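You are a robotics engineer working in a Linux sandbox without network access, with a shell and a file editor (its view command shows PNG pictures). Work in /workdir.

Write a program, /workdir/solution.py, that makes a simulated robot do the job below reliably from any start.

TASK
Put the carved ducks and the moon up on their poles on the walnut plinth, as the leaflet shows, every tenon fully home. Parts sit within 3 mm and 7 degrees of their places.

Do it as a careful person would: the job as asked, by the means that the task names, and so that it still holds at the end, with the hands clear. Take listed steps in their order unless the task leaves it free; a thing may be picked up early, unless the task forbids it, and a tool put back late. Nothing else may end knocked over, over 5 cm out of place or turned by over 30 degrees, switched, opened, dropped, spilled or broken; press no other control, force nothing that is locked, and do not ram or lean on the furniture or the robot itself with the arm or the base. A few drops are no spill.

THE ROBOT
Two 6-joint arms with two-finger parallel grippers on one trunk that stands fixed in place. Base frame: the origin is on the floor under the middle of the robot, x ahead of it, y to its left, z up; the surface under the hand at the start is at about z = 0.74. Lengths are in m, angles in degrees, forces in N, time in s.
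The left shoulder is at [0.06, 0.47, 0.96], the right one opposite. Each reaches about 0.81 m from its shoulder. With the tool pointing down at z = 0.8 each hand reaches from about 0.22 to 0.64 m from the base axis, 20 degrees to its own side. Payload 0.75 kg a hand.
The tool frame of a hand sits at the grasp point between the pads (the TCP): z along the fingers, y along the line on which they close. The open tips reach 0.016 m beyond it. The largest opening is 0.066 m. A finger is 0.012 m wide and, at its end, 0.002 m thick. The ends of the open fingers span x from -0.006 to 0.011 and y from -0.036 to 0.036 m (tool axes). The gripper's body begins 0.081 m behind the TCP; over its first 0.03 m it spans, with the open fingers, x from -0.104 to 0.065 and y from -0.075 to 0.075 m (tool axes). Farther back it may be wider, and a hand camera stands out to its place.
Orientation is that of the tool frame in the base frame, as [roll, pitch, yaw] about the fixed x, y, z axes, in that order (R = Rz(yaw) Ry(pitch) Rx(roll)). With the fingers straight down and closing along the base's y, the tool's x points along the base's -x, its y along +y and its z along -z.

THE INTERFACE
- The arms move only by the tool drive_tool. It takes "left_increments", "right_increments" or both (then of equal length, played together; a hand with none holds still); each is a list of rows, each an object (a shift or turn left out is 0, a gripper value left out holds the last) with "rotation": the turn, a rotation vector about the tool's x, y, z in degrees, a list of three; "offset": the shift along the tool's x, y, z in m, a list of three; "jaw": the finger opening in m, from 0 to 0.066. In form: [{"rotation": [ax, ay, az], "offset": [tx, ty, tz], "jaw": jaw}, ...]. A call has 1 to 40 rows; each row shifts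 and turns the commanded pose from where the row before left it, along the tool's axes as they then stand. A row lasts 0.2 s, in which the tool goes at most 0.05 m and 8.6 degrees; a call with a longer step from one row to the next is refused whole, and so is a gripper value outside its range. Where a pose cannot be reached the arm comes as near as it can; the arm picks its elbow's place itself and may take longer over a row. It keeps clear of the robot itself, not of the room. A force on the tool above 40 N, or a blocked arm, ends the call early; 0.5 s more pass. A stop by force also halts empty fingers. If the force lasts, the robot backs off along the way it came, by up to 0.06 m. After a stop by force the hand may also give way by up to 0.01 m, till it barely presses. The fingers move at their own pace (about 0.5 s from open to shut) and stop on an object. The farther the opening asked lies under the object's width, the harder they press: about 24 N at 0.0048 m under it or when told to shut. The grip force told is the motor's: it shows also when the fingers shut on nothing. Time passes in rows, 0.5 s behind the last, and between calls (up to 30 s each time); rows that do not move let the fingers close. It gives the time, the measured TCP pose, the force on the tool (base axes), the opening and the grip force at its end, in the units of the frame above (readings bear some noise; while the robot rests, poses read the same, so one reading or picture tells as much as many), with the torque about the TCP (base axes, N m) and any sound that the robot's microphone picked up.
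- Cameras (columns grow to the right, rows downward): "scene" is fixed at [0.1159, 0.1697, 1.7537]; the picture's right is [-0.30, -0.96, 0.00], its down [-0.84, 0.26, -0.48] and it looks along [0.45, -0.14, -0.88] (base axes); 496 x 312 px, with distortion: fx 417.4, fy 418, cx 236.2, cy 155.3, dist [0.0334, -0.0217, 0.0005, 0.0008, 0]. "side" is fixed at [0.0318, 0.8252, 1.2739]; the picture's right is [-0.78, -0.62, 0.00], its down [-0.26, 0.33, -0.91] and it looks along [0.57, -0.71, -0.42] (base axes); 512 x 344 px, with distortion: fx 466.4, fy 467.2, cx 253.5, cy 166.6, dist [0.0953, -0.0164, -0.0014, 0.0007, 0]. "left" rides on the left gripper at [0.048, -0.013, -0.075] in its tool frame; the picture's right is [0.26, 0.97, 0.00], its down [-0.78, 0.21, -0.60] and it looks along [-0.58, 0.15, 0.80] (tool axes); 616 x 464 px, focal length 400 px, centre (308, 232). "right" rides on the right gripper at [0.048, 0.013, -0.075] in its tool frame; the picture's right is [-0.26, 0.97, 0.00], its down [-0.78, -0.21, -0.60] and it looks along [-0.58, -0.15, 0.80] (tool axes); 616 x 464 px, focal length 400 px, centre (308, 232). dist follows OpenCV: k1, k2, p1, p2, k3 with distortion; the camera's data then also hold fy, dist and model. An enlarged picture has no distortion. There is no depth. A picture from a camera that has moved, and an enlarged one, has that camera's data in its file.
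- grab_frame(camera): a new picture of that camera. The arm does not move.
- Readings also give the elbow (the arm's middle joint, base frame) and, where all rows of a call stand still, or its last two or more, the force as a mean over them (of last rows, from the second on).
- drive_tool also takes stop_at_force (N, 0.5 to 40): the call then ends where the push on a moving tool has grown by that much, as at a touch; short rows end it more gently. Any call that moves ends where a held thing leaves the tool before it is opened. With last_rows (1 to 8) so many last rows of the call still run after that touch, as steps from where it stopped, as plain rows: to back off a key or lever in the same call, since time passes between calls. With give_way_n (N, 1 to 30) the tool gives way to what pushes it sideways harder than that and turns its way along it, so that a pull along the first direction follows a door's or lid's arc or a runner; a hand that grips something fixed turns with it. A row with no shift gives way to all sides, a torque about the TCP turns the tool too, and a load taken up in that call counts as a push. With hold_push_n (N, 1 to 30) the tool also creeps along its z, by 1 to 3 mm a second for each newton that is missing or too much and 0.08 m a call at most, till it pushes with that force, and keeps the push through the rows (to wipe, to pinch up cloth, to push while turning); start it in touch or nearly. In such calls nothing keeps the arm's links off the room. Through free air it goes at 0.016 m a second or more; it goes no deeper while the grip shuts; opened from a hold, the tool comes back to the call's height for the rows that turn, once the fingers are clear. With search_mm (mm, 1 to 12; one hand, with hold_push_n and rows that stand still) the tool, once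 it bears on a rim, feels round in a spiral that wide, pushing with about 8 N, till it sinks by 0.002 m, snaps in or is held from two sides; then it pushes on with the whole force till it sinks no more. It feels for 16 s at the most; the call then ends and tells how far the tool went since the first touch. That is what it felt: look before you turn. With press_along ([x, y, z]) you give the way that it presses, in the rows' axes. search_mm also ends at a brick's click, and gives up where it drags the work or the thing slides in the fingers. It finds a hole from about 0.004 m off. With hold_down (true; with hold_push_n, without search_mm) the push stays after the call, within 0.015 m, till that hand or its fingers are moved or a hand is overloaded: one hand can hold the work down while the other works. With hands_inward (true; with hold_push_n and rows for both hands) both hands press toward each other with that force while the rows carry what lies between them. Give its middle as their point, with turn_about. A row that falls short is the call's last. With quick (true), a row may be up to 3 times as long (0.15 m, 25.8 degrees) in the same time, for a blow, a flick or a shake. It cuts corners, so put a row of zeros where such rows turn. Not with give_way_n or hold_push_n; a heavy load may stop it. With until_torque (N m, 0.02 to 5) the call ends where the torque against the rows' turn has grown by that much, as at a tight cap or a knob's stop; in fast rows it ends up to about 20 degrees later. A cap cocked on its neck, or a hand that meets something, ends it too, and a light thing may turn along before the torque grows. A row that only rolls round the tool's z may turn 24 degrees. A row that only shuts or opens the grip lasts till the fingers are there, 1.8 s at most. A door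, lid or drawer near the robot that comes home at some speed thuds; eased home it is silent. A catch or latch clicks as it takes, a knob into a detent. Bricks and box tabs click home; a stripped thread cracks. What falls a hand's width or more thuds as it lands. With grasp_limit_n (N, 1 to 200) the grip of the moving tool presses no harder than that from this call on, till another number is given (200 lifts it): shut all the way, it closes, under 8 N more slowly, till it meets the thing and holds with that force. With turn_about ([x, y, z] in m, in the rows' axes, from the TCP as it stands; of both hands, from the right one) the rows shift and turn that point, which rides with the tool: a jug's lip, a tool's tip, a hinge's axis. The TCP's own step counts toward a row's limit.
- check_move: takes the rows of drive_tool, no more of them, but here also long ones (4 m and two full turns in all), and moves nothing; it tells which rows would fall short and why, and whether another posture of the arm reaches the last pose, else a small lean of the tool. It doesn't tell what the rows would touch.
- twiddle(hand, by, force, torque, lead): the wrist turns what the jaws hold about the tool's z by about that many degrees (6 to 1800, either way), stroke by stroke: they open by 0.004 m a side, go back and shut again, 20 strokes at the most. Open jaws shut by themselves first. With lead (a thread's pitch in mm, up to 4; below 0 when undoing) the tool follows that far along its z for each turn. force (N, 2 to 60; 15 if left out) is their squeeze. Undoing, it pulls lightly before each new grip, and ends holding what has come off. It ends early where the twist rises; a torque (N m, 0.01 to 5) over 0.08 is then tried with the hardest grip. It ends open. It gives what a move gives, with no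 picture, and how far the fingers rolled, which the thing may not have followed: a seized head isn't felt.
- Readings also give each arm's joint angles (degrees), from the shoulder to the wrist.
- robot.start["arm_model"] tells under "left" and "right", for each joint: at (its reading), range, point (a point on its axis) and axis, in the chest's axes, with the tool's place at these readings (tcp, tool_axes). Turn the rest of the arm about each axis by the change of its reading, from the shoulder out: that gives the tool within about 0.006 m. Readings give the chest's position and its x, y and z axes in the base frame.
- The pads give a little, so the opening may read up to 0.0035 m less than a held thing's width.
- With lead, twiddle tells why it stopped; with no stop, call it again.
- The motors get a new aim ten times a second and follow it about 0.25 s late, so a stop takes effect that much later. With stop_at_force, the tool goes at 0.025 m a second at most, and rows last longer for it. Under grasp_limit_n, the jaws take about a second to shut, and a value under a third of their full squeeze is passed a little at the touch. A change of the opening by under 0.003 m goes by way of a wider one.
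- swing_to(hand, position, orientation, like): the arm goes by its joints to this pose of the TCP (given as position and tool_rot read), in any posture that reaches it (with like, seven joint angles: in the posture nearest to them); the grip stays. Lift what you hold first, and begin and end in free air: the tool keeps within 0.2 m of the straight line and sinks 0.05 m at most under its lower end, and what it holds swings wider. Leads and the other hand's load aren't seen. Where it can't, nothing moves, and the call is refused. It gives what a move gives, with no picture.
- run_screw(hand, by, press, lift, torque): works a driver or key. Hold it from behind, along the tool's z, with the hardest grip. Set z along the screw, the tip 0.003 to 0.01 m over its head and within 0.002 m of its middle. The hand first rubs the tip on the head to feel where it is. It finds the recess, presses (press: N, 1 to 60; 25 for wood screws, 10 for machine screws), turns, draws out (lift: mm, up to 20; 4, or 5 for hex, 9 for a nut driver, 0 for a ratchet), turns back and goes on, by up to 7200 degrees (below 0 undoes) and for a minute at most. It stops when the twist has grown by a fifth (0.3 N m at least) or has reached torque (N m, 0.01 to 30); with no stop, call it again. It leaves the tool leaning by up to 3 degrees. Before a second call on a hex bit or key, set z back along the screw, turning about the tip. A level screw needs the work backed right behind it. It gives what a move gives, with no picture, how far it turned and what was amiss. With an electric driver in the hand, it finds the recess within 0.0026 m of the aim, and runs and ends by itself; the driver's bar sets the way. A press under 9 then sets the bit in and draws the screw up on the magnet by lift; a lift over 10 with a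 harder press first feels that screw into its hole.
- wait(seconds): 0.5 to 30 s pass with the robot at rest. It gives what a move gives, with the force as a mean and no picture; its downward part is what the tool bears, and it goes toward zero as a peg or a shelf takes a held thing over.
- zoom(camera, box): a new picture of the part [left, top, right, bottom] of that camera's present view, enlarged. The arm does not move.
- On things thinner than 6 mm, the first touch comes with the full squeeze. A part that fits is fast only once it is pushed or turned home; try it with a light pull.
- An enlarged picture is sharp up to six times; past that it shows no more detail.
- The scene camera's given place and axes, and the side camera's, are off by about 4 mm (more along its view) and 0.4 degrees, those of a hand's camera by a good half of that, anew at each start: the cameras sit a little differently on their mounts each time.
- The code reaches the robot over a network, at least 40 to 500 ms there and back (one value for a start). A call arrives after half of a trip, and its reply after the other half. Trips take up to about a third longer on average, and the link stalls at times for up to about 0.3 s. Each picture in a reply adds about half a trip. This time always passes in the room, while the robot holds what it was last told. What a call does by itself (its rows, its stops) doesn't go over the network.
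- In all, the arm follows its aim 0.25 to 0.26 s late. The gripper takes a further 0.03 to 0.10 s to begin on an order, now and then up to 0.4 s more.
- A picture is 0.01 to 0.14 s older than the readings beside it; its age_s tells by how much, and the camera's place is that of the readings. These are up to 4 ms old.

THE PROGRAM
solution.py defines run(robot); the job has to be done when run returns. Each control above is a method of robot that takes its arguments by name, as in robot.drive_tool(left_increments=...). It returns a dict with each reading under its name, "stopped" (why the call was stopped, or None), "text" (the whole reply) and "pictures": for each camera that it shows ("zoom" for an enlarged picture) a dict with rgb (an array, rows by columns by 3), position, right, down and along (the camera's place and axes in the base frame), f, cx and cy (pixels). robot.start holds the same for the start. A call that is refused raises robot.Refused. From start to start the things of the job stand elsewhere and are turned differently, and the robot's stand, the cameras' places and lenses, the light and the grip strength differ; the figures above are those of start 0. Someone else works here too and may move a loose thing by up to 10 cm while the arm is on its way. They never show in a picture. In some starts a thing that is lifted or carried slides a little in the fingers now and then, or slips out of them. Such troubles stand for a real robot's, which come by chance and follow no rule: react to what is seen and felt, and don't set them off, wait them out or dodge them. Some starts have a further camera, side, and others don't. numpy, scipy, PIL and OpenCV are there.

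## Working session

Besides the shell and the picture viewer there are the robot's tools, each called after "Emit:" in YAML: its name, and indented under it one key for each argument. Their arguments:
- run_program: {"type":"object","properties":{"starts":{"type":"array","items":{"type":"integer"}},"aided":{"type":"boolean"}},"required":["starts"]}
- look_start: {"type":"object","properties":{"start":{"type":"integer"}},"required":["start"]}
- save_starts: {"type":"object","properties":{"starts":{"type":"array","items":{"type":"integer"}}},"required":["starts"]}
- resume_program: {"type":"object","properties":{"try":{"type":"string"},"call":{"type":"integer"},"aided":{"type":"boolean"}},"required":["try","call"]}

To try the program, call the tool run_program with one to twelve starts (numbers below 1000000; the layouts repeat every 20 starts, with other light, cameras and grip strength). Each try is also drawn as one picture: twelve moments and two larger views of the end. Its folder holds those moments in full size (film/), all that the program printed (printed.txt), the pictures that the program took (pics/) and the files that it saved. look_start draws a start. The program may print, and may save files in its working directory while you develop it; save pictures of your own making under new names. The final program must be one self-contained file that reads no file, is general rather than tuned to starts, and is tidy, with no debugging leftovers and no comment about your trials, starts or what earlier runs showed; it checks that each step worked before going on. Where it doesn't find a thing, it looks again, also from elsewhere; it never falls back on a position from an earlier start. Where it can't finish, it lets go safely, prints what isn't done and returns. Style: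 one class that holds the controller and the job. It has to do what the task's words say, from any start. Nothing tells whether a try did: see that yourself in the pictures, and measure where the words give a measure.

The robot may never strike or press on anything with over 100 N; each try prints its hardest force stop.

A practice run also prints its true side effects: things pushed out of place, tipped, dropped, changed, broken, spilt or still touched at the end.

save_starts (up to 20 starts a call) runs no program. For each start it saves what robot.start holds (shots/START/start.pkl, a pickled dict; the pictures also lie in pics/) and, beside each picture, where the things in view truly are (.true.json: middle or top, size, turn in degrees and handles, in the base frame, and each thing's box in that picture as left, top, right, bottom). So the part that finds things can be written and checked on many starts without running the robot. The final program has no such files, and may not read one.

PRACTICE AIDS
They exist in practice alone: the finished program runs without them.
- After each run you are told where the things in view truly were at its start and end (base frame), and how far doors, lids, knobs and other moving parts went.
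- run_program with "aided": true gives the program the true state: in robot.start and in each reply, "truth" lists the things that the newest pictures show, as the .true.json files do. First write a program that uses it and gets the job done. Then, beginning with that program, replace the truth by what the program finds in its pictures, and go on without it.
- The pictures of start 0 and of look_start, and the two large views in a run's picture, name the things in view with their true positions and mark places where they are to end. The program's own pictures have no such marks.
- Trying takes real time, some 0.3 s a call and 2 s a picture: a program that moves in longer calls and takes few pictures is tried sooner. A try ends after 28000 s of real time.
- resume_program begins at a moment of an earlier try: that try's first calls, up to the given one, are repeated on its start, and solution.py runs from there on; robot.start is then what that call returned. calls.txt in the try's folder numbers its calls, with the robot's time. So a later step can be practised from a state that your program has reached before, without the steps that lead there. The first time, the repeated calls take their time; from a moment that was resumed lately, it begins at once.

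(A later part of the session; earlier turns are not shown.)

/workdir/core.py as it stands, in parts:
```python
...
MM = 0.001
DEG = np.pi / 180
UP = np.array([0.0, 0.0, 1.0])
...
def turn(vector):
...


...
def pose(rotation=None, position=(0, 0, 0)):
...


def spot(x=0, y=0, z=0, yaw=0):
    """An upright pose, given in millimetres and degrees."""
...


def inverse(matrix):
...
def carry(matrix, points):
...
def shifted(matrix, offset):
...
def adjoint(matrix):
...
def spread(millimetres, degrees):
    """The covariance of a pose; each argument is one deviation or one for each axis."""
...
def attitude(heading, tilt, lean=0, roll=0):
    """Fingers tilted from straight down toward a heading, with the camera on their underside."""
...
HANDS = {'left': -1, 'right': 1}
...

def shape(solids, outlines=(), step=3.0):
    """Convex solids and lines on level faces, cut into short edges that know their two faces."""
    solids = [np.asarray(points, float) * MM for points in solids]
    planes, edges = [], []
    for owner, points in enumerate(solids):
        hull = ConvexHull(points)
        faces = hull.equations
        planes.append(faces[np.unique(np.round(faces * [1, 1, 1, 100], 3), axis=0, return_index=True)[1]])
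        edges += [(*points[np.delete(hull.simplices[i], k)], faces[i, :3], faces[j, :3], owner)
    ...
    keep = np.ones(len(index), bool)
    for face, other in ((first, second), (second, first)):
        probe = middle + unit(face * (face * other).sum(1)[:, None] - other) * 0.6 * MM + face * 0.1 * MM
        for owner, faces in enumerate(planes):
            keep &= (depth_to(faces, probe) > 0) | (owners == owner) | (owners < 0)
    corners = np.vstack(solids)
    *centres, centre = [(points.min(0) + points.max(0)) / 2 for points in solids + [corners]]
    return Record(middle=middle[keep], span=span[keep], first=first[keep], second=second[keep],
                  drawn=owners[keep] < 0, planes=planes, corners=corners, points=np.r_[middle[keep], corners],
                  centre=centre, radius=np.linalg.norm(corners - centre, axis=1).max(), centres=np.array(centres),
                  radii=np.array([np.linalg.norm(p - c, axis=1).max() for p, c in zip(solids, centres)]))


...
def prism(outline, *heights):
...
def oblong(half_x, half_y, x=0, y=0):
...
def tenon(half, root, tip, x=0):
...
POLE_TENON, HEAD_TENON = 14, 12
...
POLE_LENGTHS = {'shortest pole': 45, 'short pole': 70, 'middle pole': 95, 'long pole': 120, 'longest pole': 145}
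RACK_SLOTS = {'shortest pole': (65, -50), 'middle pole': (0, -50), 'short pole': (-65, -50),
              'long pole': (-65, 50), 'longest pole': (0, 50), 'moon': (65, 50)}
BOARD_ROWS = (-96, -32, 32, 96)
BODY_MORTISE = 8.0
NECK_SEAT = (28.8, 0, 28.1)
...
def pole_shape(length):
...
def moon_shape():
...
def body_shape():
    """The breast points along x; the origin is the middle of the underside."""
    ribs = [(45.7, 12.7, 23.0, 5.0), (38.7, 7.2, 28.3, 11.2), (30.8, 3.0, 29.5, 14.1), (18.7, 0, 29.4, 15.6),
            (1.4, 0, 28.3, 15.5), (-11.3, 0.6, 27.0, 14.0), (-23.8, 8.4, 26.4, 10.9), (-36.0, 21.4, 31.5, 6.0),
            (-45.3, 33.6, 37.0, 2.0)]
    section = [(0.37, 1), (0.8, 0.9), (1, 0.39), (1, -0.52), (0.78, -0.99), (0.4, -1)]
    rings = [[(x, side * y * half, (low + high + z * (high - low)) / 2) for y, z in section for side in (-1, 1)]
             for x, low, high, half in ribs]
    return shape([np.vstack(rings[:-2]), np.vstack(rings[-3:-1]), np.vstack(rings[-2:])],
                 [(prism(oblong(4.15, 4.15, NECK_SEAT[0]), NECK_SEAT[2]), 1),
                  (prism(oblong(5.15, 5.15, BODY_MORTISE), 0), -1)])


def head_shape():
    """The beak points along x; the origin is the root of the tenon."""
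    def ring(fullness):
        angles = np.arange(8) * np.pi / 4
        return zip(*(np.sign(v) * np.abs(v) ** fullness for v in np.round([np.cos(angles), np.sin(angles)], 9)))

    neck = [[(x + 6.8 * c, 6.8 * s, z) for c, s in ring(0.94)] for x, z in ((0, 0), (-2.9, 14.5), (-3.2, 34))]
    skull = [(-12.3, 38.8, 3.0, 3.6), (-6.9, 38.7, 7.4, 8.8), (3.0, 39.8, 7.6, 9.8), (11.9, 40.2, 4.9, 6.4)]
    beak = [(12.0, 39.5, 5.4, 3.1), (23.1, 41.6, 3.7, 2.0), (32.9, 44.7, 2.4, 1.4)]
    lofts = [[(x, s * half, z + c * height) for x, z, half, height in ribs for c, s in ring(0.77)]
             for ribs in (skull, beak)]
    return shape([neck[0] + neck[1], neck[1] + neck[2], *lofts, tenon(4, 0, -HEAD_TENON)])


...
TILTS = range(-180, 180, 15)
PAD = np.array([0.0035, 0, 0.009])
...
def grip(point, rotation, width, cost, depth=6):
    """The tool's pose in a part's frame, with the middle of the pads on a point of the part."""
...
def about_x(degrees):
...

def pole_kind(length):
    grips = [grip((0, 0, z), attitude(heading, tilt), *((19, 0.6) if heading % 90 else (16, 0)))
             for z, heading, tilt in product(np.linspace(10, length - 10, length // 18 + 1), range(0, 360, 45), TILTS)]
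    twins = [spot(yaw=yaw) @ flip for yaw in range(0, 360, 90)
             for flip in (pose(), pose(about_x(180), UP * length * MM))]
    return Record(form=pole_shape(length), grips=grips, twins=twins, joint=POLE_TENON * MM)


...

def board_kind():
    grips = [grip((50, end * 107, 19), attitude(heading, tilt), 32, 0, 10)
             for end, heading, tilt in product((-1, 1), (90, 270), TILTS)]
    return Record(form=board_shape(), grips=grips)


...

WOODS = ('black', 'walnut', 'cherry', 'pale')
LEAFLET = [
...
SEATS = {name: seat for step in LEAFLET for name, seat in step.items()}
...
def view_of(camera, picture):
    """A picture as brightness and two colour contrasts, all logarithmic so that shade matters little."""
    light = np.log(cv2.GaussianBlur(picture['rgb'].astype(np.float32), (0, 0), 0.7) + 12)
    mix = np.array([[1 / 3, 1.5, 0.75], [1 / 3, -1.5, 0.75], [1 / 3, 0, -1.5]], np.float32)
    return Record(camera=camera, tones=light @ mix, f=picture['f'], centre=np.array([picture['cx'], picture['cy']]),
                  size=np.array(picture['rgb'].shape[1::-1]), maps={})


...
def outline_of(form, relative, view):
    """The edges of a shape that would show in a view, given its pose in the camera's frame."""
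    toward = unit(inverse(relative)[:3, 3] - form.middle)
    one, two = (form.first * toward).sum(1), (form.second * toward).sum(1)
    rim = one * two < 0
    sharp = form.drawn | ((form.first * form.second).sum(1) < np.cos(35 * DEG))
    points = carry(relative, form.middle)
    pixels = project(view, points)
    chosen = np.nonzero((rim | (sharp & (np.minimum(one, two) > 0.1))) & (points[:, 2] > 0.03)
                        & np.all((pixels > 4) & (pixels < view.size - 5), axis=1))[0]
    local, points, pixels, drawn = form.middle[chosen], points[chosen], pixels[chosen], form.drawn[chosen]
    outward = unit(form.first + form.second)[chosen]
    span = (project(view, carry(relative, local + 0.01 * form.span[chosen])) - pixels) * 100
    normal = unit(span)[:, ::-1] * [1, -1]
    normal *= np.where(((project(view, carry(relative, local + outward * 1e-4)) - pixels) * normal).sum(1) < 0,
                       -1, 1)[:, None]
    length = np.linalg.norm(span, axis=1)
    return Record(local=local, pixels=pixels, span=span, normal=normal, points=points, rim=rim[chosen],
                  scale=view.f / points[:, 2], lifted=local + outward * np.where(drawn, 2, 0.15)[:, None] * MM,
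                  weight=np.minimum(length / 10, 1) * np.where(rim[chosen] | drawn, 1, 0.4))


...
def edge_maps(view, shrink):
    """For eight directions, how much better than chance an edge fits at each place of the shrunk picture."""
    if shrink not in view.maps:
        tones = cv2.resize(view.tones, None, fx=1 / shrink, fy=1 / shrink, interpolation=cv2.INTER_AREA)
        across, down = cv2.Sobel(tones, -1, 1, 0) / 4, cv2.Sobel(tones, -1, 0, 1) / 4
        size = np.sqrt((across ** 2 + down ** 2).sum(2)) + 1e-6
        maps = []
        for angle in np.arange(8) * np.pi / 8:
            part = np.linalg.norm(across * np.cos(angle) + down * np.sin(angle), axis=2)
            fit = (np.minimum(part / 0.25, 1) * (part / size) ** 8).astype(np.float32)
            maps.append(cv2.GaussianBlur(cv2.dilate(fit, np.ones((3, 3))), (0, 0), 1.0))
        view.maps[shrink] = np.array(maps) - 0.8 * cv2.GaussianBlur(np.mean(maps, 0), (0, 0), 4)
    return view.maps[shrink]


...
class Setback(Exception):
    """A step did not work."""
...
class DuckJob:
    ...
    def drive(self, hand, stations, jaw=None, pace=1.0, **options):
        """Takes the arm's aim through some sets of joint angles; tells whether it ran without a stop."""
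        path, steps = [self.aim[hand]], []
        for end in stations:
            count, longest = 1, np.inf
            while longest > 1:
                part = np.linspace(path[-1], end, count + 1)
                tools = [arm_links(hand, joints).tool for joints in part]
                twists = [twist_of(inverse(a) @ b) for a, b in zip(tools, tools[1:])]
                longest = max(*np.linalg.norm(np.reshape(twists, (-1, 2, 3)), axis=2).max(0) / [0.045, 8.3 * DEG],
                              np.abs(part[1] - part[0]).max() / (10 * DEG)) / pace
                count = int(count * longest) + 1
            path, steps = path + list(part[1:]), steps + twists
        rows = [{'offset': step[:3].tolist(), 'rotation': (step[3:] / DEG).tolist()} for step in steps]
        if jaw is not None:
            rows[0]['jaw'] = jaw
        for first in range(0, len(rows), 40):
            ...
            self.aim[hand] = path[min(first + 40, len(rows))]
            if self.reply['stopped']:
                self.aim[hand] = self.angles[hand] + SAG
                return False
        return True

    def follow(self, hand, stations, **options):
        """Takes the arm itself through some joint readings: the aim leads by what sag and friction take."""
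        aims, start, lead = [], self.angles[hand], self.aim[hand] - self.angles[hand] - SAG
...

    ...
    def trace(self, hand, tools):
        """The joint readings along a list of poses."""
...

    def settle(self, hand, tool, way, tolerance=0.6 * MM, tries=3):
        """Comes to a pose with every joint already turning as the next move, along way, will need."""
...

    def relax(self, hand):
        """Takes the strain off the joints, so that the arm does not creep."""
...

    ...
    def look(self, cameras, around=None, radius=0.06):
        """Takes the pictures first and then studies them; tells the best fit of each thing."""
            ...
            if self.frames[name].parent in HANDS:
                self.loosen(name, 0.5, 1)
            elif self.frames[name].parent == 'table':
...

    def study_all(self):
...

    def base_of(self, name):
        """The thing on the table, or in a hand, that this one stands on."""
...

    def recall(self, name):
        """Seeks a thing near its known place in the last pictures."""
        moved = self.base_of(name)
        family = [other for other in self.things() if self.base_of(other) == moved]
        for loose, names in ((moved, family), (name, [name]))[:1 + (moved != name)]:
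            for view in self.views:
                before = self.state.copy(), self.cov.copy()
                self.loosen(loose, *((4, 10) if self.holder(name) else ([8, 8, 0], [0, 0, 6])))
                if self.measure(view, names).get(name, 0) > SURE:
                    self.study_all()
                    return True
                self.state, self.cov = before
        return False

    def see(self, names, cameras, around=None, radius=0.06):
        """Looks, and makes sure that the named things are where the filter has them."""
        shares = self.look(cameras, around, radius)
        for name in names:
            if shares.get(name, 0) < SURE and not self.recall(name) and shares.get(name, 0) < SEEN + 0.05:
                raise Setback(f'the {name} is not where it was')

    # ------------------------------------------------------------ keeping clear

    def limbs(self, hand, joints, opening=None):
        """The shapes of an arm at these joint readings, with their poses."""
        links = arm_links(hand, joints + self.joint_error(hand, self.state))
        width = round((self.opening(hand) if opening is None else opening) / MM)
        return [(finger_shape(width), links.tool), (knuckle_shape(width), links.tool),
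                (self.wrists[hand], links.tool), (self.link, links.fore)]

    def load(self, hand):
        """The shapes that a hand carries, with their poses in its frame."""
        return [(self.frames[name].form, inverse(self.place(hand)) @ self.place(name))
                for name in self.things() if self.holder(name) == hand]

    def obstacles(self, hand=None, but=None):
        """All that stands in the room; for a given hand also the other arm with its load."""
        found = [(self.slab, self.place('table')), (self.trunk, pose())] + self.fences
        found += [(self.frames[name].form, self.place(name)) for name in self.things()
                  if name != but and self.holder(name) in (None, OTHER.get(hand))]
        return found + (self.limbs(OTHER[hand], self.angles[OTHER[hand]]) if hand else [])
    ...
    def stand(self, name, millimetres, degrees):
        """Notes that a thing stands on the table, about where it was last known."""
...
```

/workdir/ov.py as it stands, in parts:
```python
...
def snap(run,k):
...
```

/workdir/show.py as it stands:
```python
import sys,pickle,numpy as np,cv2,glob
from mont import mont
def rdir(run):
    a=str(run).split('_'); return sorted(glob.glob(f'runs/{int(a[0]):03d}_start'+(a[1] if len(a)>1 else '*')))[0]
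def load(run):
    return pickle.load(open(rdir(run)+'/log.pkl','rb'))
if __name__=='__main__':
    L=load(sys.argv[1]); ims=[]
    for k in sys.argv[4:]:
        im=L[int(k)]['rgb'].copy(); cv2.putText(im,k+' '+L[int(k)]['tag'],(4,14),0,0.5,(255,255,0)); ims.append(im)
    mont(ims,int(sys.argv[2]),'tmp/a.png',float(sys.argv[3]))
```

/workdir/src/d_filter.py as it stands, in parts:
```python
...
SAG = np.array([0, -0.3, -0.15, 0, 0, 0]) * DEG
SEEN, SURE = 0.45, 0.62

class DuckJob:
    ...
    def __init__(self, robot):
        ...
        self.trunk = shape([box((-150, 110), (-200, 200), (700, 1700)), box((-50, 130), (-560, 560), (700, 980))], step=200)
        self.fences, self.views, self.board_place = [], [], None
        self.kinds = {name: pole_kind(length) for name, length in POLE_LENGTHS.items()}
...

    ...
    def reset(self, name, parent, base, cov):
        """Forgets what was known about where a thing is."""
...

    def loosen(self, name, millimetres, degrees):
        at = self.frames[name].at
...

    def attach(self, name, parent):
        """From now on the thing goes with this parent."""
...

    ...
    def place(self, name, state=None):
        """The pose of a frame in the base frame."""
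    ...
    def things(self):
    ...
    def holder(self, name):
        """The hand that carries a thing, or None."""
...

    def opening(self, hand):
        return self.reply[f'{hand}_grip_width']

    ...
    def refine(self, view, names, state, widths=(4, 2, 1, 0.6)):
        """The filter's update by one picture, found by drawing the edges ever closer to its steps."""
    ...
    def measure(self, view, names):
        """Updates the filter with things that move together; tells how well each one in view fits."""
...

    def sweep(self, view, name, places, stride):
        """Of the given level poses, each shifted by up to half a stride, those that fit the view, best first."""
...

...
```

View /workdir/tmp/a.png

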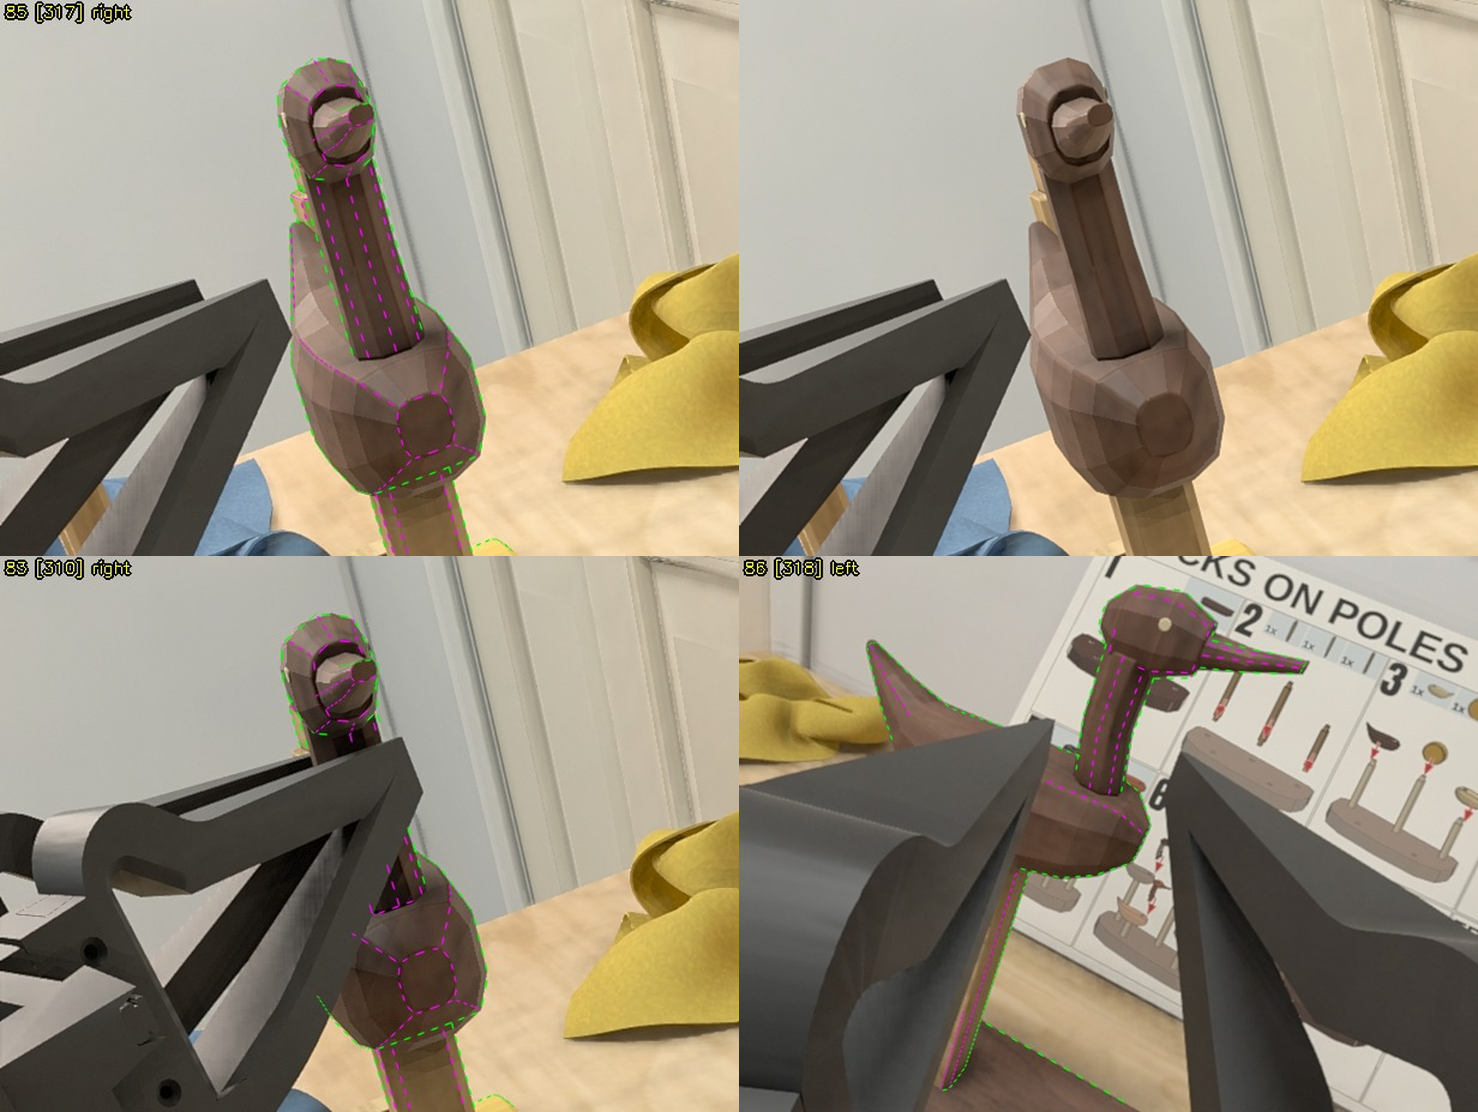

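```bash
cd /workdir && grep -h "pic.*H:" runs/016_start3/notes.txt | tail -14 | cut -c1-100; python3 - <<'E'
import ov,cv2,numpy as np
from mont import mont
a=ov.snap('016_1',85)['pic']['rgb'][35:330,215:400]; 
ims=[cv2.resize((255*(a/255.)**.6).astype(np.uint8),None,fx=3,fy=3,interpolation=cv2.INTER_CUBIC)]
import glob
n=len(glob.glob('runs/016_start3/snap/*'))
for k in (n-6,n-5): 
    a=ov.snap('016_3',k)['pic']['rgb']; ims.append((255*(a/255.)**.7).astype(np.uint8))
cv2.imwrite('tmp/a.png',np.hstack([np.pad(ims[0],((0,928-885),(0,0),(0,0))),np.vstack([cv2.resize(i,(616,464)) for i in ims[1:]])])[...,::-1])
E
```

```text
[207] pic 55 left f400 0.5s board:85 blackB:86 cherryH:70
[207] pic 56 right f400 0.5s plinth:82 rack:86 middleP:71 shortP:66 cherryB:84 cherryH:68
[221] pic 57 left f400 1.5s board:91 blackB:89 cherryH:73
[221] pic 58 right f400 1.3s plinth:78 rack:87 shortestP:87 longP:76 longestP:80 cherryB:88 cherryH:
[228] pic 59 right f400 1.1s plinth:87 rack:88 shortestP:86 middleP:77 longP:80 longestP:82 moon:77 
[228] pic 60 left f400 1.0s plinth:86 board:86 cherryB:84 cherryH:71
[238] pic 61 right f1096 0.9s plinth:87 rack:82 shortestP:72 middleP:78 longestP:91 moon:81 cherryB:
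[238] pic 62 left f400 1.3s plinth:90 cherryB:86 cherryH:72
[238] pic 63 scene f2355 0.6s plinth:88 shortestP:89 cherryB:85 cherryH:79
[238] pic 64 side f2812 0.4s plinth:89 cherryB:79 cherryH:86
[248] pic 65 right f1096 0.9s plinth:84 rack:82 shortestP:77 middleP:77 cherryB:84 cherryH:73
[248] pic 66 left f400 0.8s plinth:91 cherryB:90 cherryH:73
[254] pic 67 right f1096 0.7s plinth:88 rack:82 shortestP:70 middleP:80 longestP:75 moon:87 cherryB:
[254] pic 68 left f400 1.0s plinth:90 shortestP:84 cherryB:89 cherryH:72
```

View /workdir/tmp/a.png

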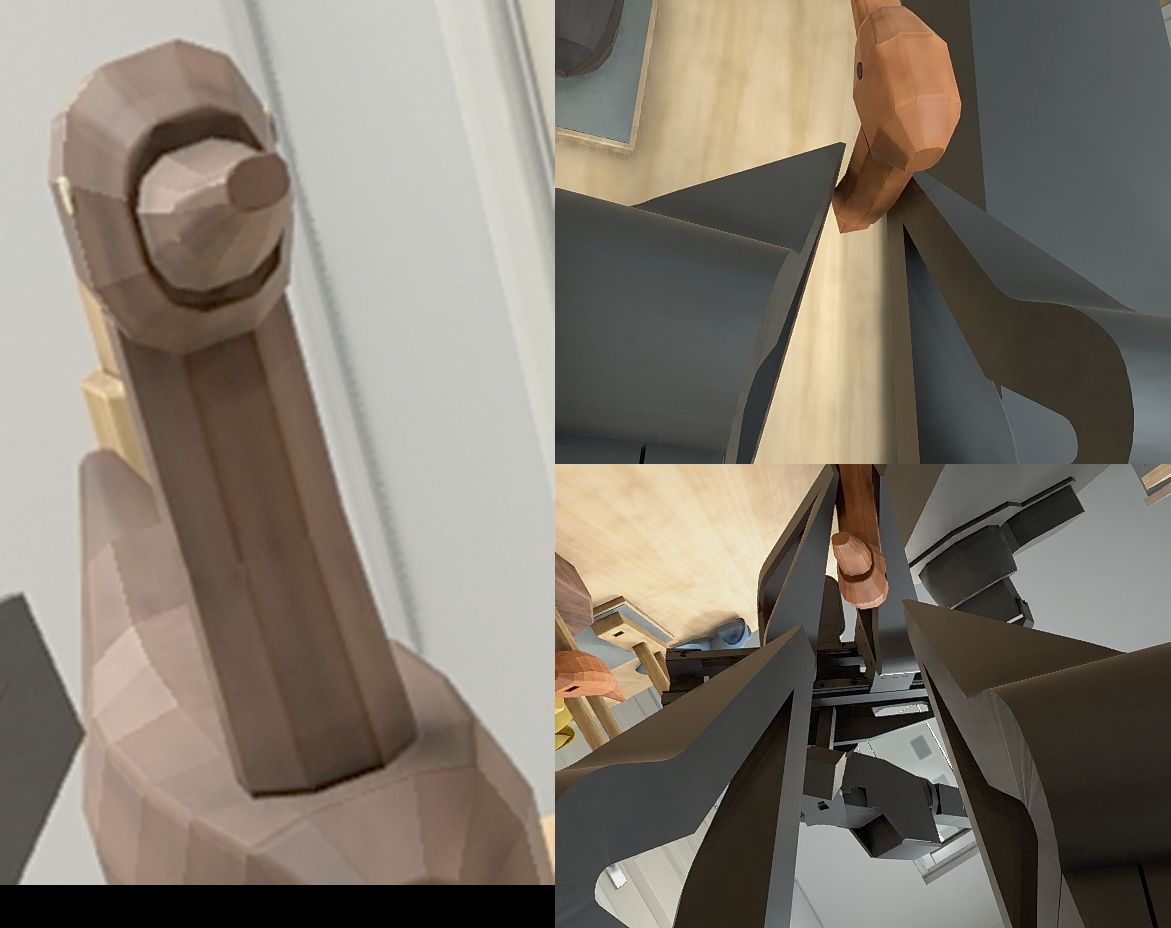

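```bash
cd /workdir && cp -r src tmp/src_016 && python3 - <<'E'
import re
def sub(p,a,b,n=1):
    s=open(p).read(); assert s.count(a)>=1,(p,a); open(p,'w').write(s.replace(a,b) if n==0 else s.replace(a,b,n))
def between(p,a,b,new):
    s=open(p).read(); i=s.index(a); k=s.index(b,i) if b else len(s); open(p,'w').write(s[:i]+new+s[k:])

# ---- shapes
p='src/b_shapes.py'
sub(p,"def shape(solids, outlines=(), step=3.0):","def shape(solids, outlines=(), step=3.0, crease=35):")
sub(p,"""                  drawn=owners[keep] < 0, planes""","""                  crease=crease * DEG, drawn=owners[keep] < 0, planes""")
sub(p,"""(prism(oblong(5.15, 5.15, BODY_MORTISE), 0), -1)])""","""(prism(oblong(5.15, 5.15, BODY_MORTISE), 0), -1)], crease=55)""")
sub(p,"""    def ring(fullness):
        angles = np.arange(8) * np.pi / 4
""","""    def ring(corners, fullness):
        angles = np.arange(corners) * 2 * np.pi / corners
""")
sub(p,"ring(0.94)","ring(8, 0.94)"); sub(p,"ring(0.77)","ring(12, 0.85)")
sub(p,"tenon(4, 0, -HEAD_TENON)])","tenon(4, 0, -HEAD_TENON)], crease=55)")
between(p,"RACK_SLOTS =","BODY_MORTISE","RACK_SLOTS = list(product((-65, 0, 65), (-50, 50)))\nBOARD_ROWS = (-96, -32, 32, 96)\n")
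sub('src/c_vision.py',"np.cos(35 * DEG)","np.cos(form.crease)")
sub('src/c_vision.py',"maps={})","maps={}, focus=None)")
sub('src/c_vision.py',"""        maps = []
""","""        focus = 1 if view.focus is None else cv2.resize(view.focus, tones.shape[1::-1], interpolation=cv2.INTER_AREA)
        maps = []
""")
sub('src/c_vision.py',"fit = (np.minimum(part / 0.25, 1) * (part / size) ** 8)","fit = (focus * np.minimum(part / 0.25, 1) * (part / size) ** 8)")

# ---- kinds
p='src/b_tkinds.py'
between(p,"def pole_kind","def board_kind",'''def part_kind(form, grips, twins, joint):
    """A part with its grips, its symmetries, the length of its joint and the poses in which it may lie."""
    faces, lying = ConvexHull(form.corners).equations, []
    heights = -faces[:, :3] @ form.middle.mean(0) - faces[:, 3]
    for face in faces[np.argsort(heights)[:np.sum(heights < 1.3 * heights.min())]]:
        if all(face[:3] @ twin[:3, :3] @ other[:3] < 0.88 for other, twin in product(lying, twins)):
            lying.append(face)
    rests = [pose(Rotation.align_vectors([-UP], [face[:3]])[0].as_matrix(), -UP * face[3]) for face in lying]
    return Record(form=form, grips=grips, twins=twins, joint=joint * MM,
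                  rests=[shifted(rest, carry(rest, form.centre) * [-1, -1, 0]) for rest in rests])


def pole_kind(length):
    grips = [grip((0, 0, z), attitude(heading, tilt), *((19, 0.6) if heading % 90 else (16, 0)))
             for z, heading, tilt in product(np.linspace(10, length - 10, length // 18 + 1), range(0, 360, 45), TILTS)]
    grips += [grip((0, 0, length * share), attitude(heading, tilt), 19 if heading % 90 else 16, 1.5, 12)
              for share, heading, tilt in product((0.3, 0.5, 0.7), range(0, 360, 45), TILTS)]
    twins = [spot(yaw=yaw) @ flip for yaw in range(0, 360, 90)
             for flip in (pose(), pose(about_x(180), UP * length * MM))]
    return part_kind(pole_shape(length), grips, twins, POLE_TENON)


def moon_kind():
    grips = [grip((0, 0, 23), attitude(heading, tilt), 17.6, 0.03 * depth, depth)
             for heading, tilt, depth in product((0, 180), TILTS, (8, 16))]
    grips += [grip((0, 0, 23.2), turn([0, across * DEG, 0]) @ attitude(heading, tilt), 51, 2, 11)
              for across, heading, tilt in product((-50, -25, 0, 25, 50), (90, 270), TILTS)]
    return part_kind(moon_shape(), grips, [pose(), spot(yaw=180)], POLE_TENON)


def body_kind():
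    grips = [grip((x, 0, z), about_x(90) @ attitude(heading, tilt), 28, 0.8, 10)
             for (x, z), heading, tilt in product(((-10, 13.7), (26, 15.4)), (0, 180), TILTS)]
    grips += [grip((x, 0, 14), attitude(heading, tilt), 31, abs(x - 10) / 25, 8)
              for x, heading, tilt in product((3, 10, 17), (0, 180), TILTS)]
    grips += [grip((9, 0, 14), about_x(lean) @ attitude(heading, tilt), 33, 2.5, 9)
              for lean, heading, tilt in product((-45, 45), (0, 180), TILTS)]
    return part_kind(body_shape(), grips, [pose()], POLE_TENON)


def head_kind():
    grips = [grip((x, 0, z), attitude(heading, tilt), 13, cost, depth)
             for (x, z, cost, depth), heading, tilt
             in product(((-2.4, 12, 0, 8), (-3, 18, 0, 8), (-3, 24, 0, 8), (-3, 22, 1.5, 12.5)),
                        np.arange(22.5, 360, 45), TILTS)]
    grips += [grip((-1, 0, 39.5), about_x(lean) @ attitude(heading, tilt), 15, 0.5, 9)
              for lean, heading, tilt in product((-13, 0, 13), (0, 180), TILTS)]
    return part_kind(head_shape(), grips, [pose()], HEAD_TENON)


''')

# ---- filter
p='src/d_filter.py'
between(p,"    def loosen(","    def attach(",'''    def loosen(self, name, millimetres, degrees, about=None):
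        """Adds doubt along the thing's own axes, or along those of another pose."""
        at = self.frames[name].at
        into = np.eye(6) if about is None else adjoint(inverse(self.place(name)) @ about)
        self.cov[at, at] += into @ spread(millimetres, degrees) @ into.T

''')
sub(p,'''    def opening(self, hand):''','''    def held(self, hand):
        return next((name for name in self.things() if self.frames[name].parent == hand), None)

    def base_of(self, name):
        """The thing on the table, or in a hand, that this one stands on."""
        parent = self.frames[name].parent
        return name if parent == 'table' or parent in HANDS else self.base_of(parent)

    def is_seated(self, name):
        return name in SEATS and self.frames[name].parent == SEATS[name][0]

    def middle(self, name):
        return carry(self.place(name), self.frames[name].form.centre)

    def opening(self, hand):''')
between(p,"    def sweep(",None,"")
sub(p,"self.fences, self.views, self.board_place = [], [], None","self.fences, self.views, self.slots, self.tones, self.board_drawn = [], [], {}, {}, np.zeros(3)")

# ---- motion
p='src/e_motion.py'
between(p,"    def settle(","    def relax(",'''    def settle(self, hand, tool, way, tolerance, tries=7):
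        """Comes to a pose with every joint already turning as the next move, along way, will need."""
        wanted, onward = self.trace(hand, [tool, shifted(tool, way * 5 * MM)])
        sense = np.where(onward - wanted > -0.01 * DEG, 1, -1)
        for tried in range(tries):
            self.follow(hand, [wanted - sense * 0.3 * DEG, wanted - sense * 0.15 * DEG, wanted])
            miss = self.place(hand)[:3, 3] - tool[:3, 3]
            if np.linalg.norm(miss - way * (miss @ way) / 2) < tolerance * (1 + 0.3 * tried):
                break

''')
sub(p,'''            if self.reply['stopped']:
                self.aim[hand] = self.angles[hand] + SAG
                return False
''','''            if self.reply['stopped']:
                self.aim[hand] = self.angles[hand] + SAG
                self.check_hold(hand)
                return False
        self.check_hold(hand)
''')
sub(p,'''    def follow(self''','''    def check_hold(self, hand):
        name = self.held(hand)
        if name and self.opening(hand) < 5 * MM:
            self.stand(name, 3, 3)
            raise Setback(f'the {name} slipped out of the fingers')

    def follow(self''')
between(p,"    def base_of(",None,'''    def recall(self, name):
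        """Seeks a thing near its known place in the last pictures."""
        hand, base = self.holder(name), self.base_of(name)
        if hand:
            pads = self.place(hand) @ pose(None, PAD)
            trials = [(base, 3, 8, pads), (base, [7, 1, 7], [5, 22, 5], pads)]
        else:
            trials = [(base, [8, 8, 0], [0, 0, 6], None)] if base in BASES else []
            if name != base or not trials:
                trials.append((name, 0.3, 1.5, None) if self.is_seated(name)
                              else (name, [6, 6, 2], [4, 4, 6], pose(None, self.middle(name))))
        for (loose, *doubt), view in product(trials, self.views):
            before = self.state.copy(), self.cov.copy()
            self.loosen(loose, *doubt)
            names = [other for other in self.things() if self.base_of(other) == base] if loose == base else [name]
            if self.measure(view, names).get(name, 0) > SURE:
                self.study_all()
                return True
            self.state, self.cov = before
        return False

    def missing(self, names, cameras, around=None, radius=0.06):
        """Looks, and tells which of the named things are not where the filter has them."""
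        shares = self.look(cameras, around, radius)
        return [name for name in names
                if shares.get(name, 0) < SURE and not self.recall(name) and shares.get(name, 0) < FAIR]

    def see(self, names, cameras, around=None, radius=0.06):
        for name in self.missing(names, cameras, around, radius):
            raise Setback(f'the {name} is not where it was')

    def weigh(self, name, parent, base, cov):
        """Puts a thing at a place on trial, and tells how well it fits the last pictures there."""
        self.reset(name, parent, base, cov)
        return sum(self.refine(view, [name], self.state, (2, 1, 0.6)).score for view in self.views)

    def tone_of(self, view, name):
        """The colour of a thing just inside its outline."""
        edges = outline_of(self.frames[name].form, inverse(self.place(f'{view.camera} camera')) @ self.place(name), view)
        inside = (edges.pixels - edges.normal * edges.scale[:, None] * 2.5 * MM)[edges.rim]
        columns, rows = np.clip(np.round(inside), 0, view.size - 1).astype(int).T
        return np.median(view.tones[rows, columns], axis=0)

''')
sub(p,"self.loosen(name, 0.5, 1)","self.loosen(name, [0.6, 0.3, 0.6], [1, 1.5, 1], self.place(self.holder(name)) @ pose(None, PAD))")
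sub('src/d_filter.py',"SEEN, SURE = 0.45, 0.62","SEEN, FAIR, SURE = 0.45, 0.52, 0.64")
sub('src/b_tkinds.py',"WOODS = ('black'","BASES = {'plinth': plinth_shape, 'board': board_shape, 'rack': rack_shape}\nWOODS = ('black'")
E
./mk.sh; python3 - <<'E'
import sys; sys.path.insert(0,'/workdir')
from core import *
np.set_printoptions(precision=2,suppress=True)
for n,k in (('pole',pole_kind(70)),('moon',moon_kind()),('body',body_kind()),('head',head_kind())):
    print(n,len(k.grips),len(k.form.middle),[(r[2,:3],round(carry(r,k.form.centre)[2]*1000,1)) for r in k.rests])
E
```

```text
pole 1344 304 [(array([-1.,  0.,  0.]), np.float64(8.0)), (array([-0.71, -0.71,  0.  ]), np.float64(9.5))]
moon 336 443 [(array([0., 1., 0.]), np.float64(8.8))]
body 336 685 [(array([-0.1,  0. , -1. ]), np.float64(13.9)), (array([ 0.03, -0.92, -0.39]), np.float64(14.7)), (array([ 0.03,  0.92, -0.39]), np.float64(14.7)), (array([-0.03,  0.51, -0.86]), np.float64(15.1)), (array([-0.03, -0.51, -0.86]), np.float64(15.1)), (array([0., 0., 1.]), np.float64(18.5)), (array([-0.  ,  0.9 ,  0.44]), np.float64(19.1)), (array([-0.  , -0.9 ,  0.44]), np.float64(19.1))]
head 912 457 [(array([-0.18, -0.98,  0.03]), np.float64(5.5)), (array([-0.18,  0.98,  0.03]), np.float64(5.5))]
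```

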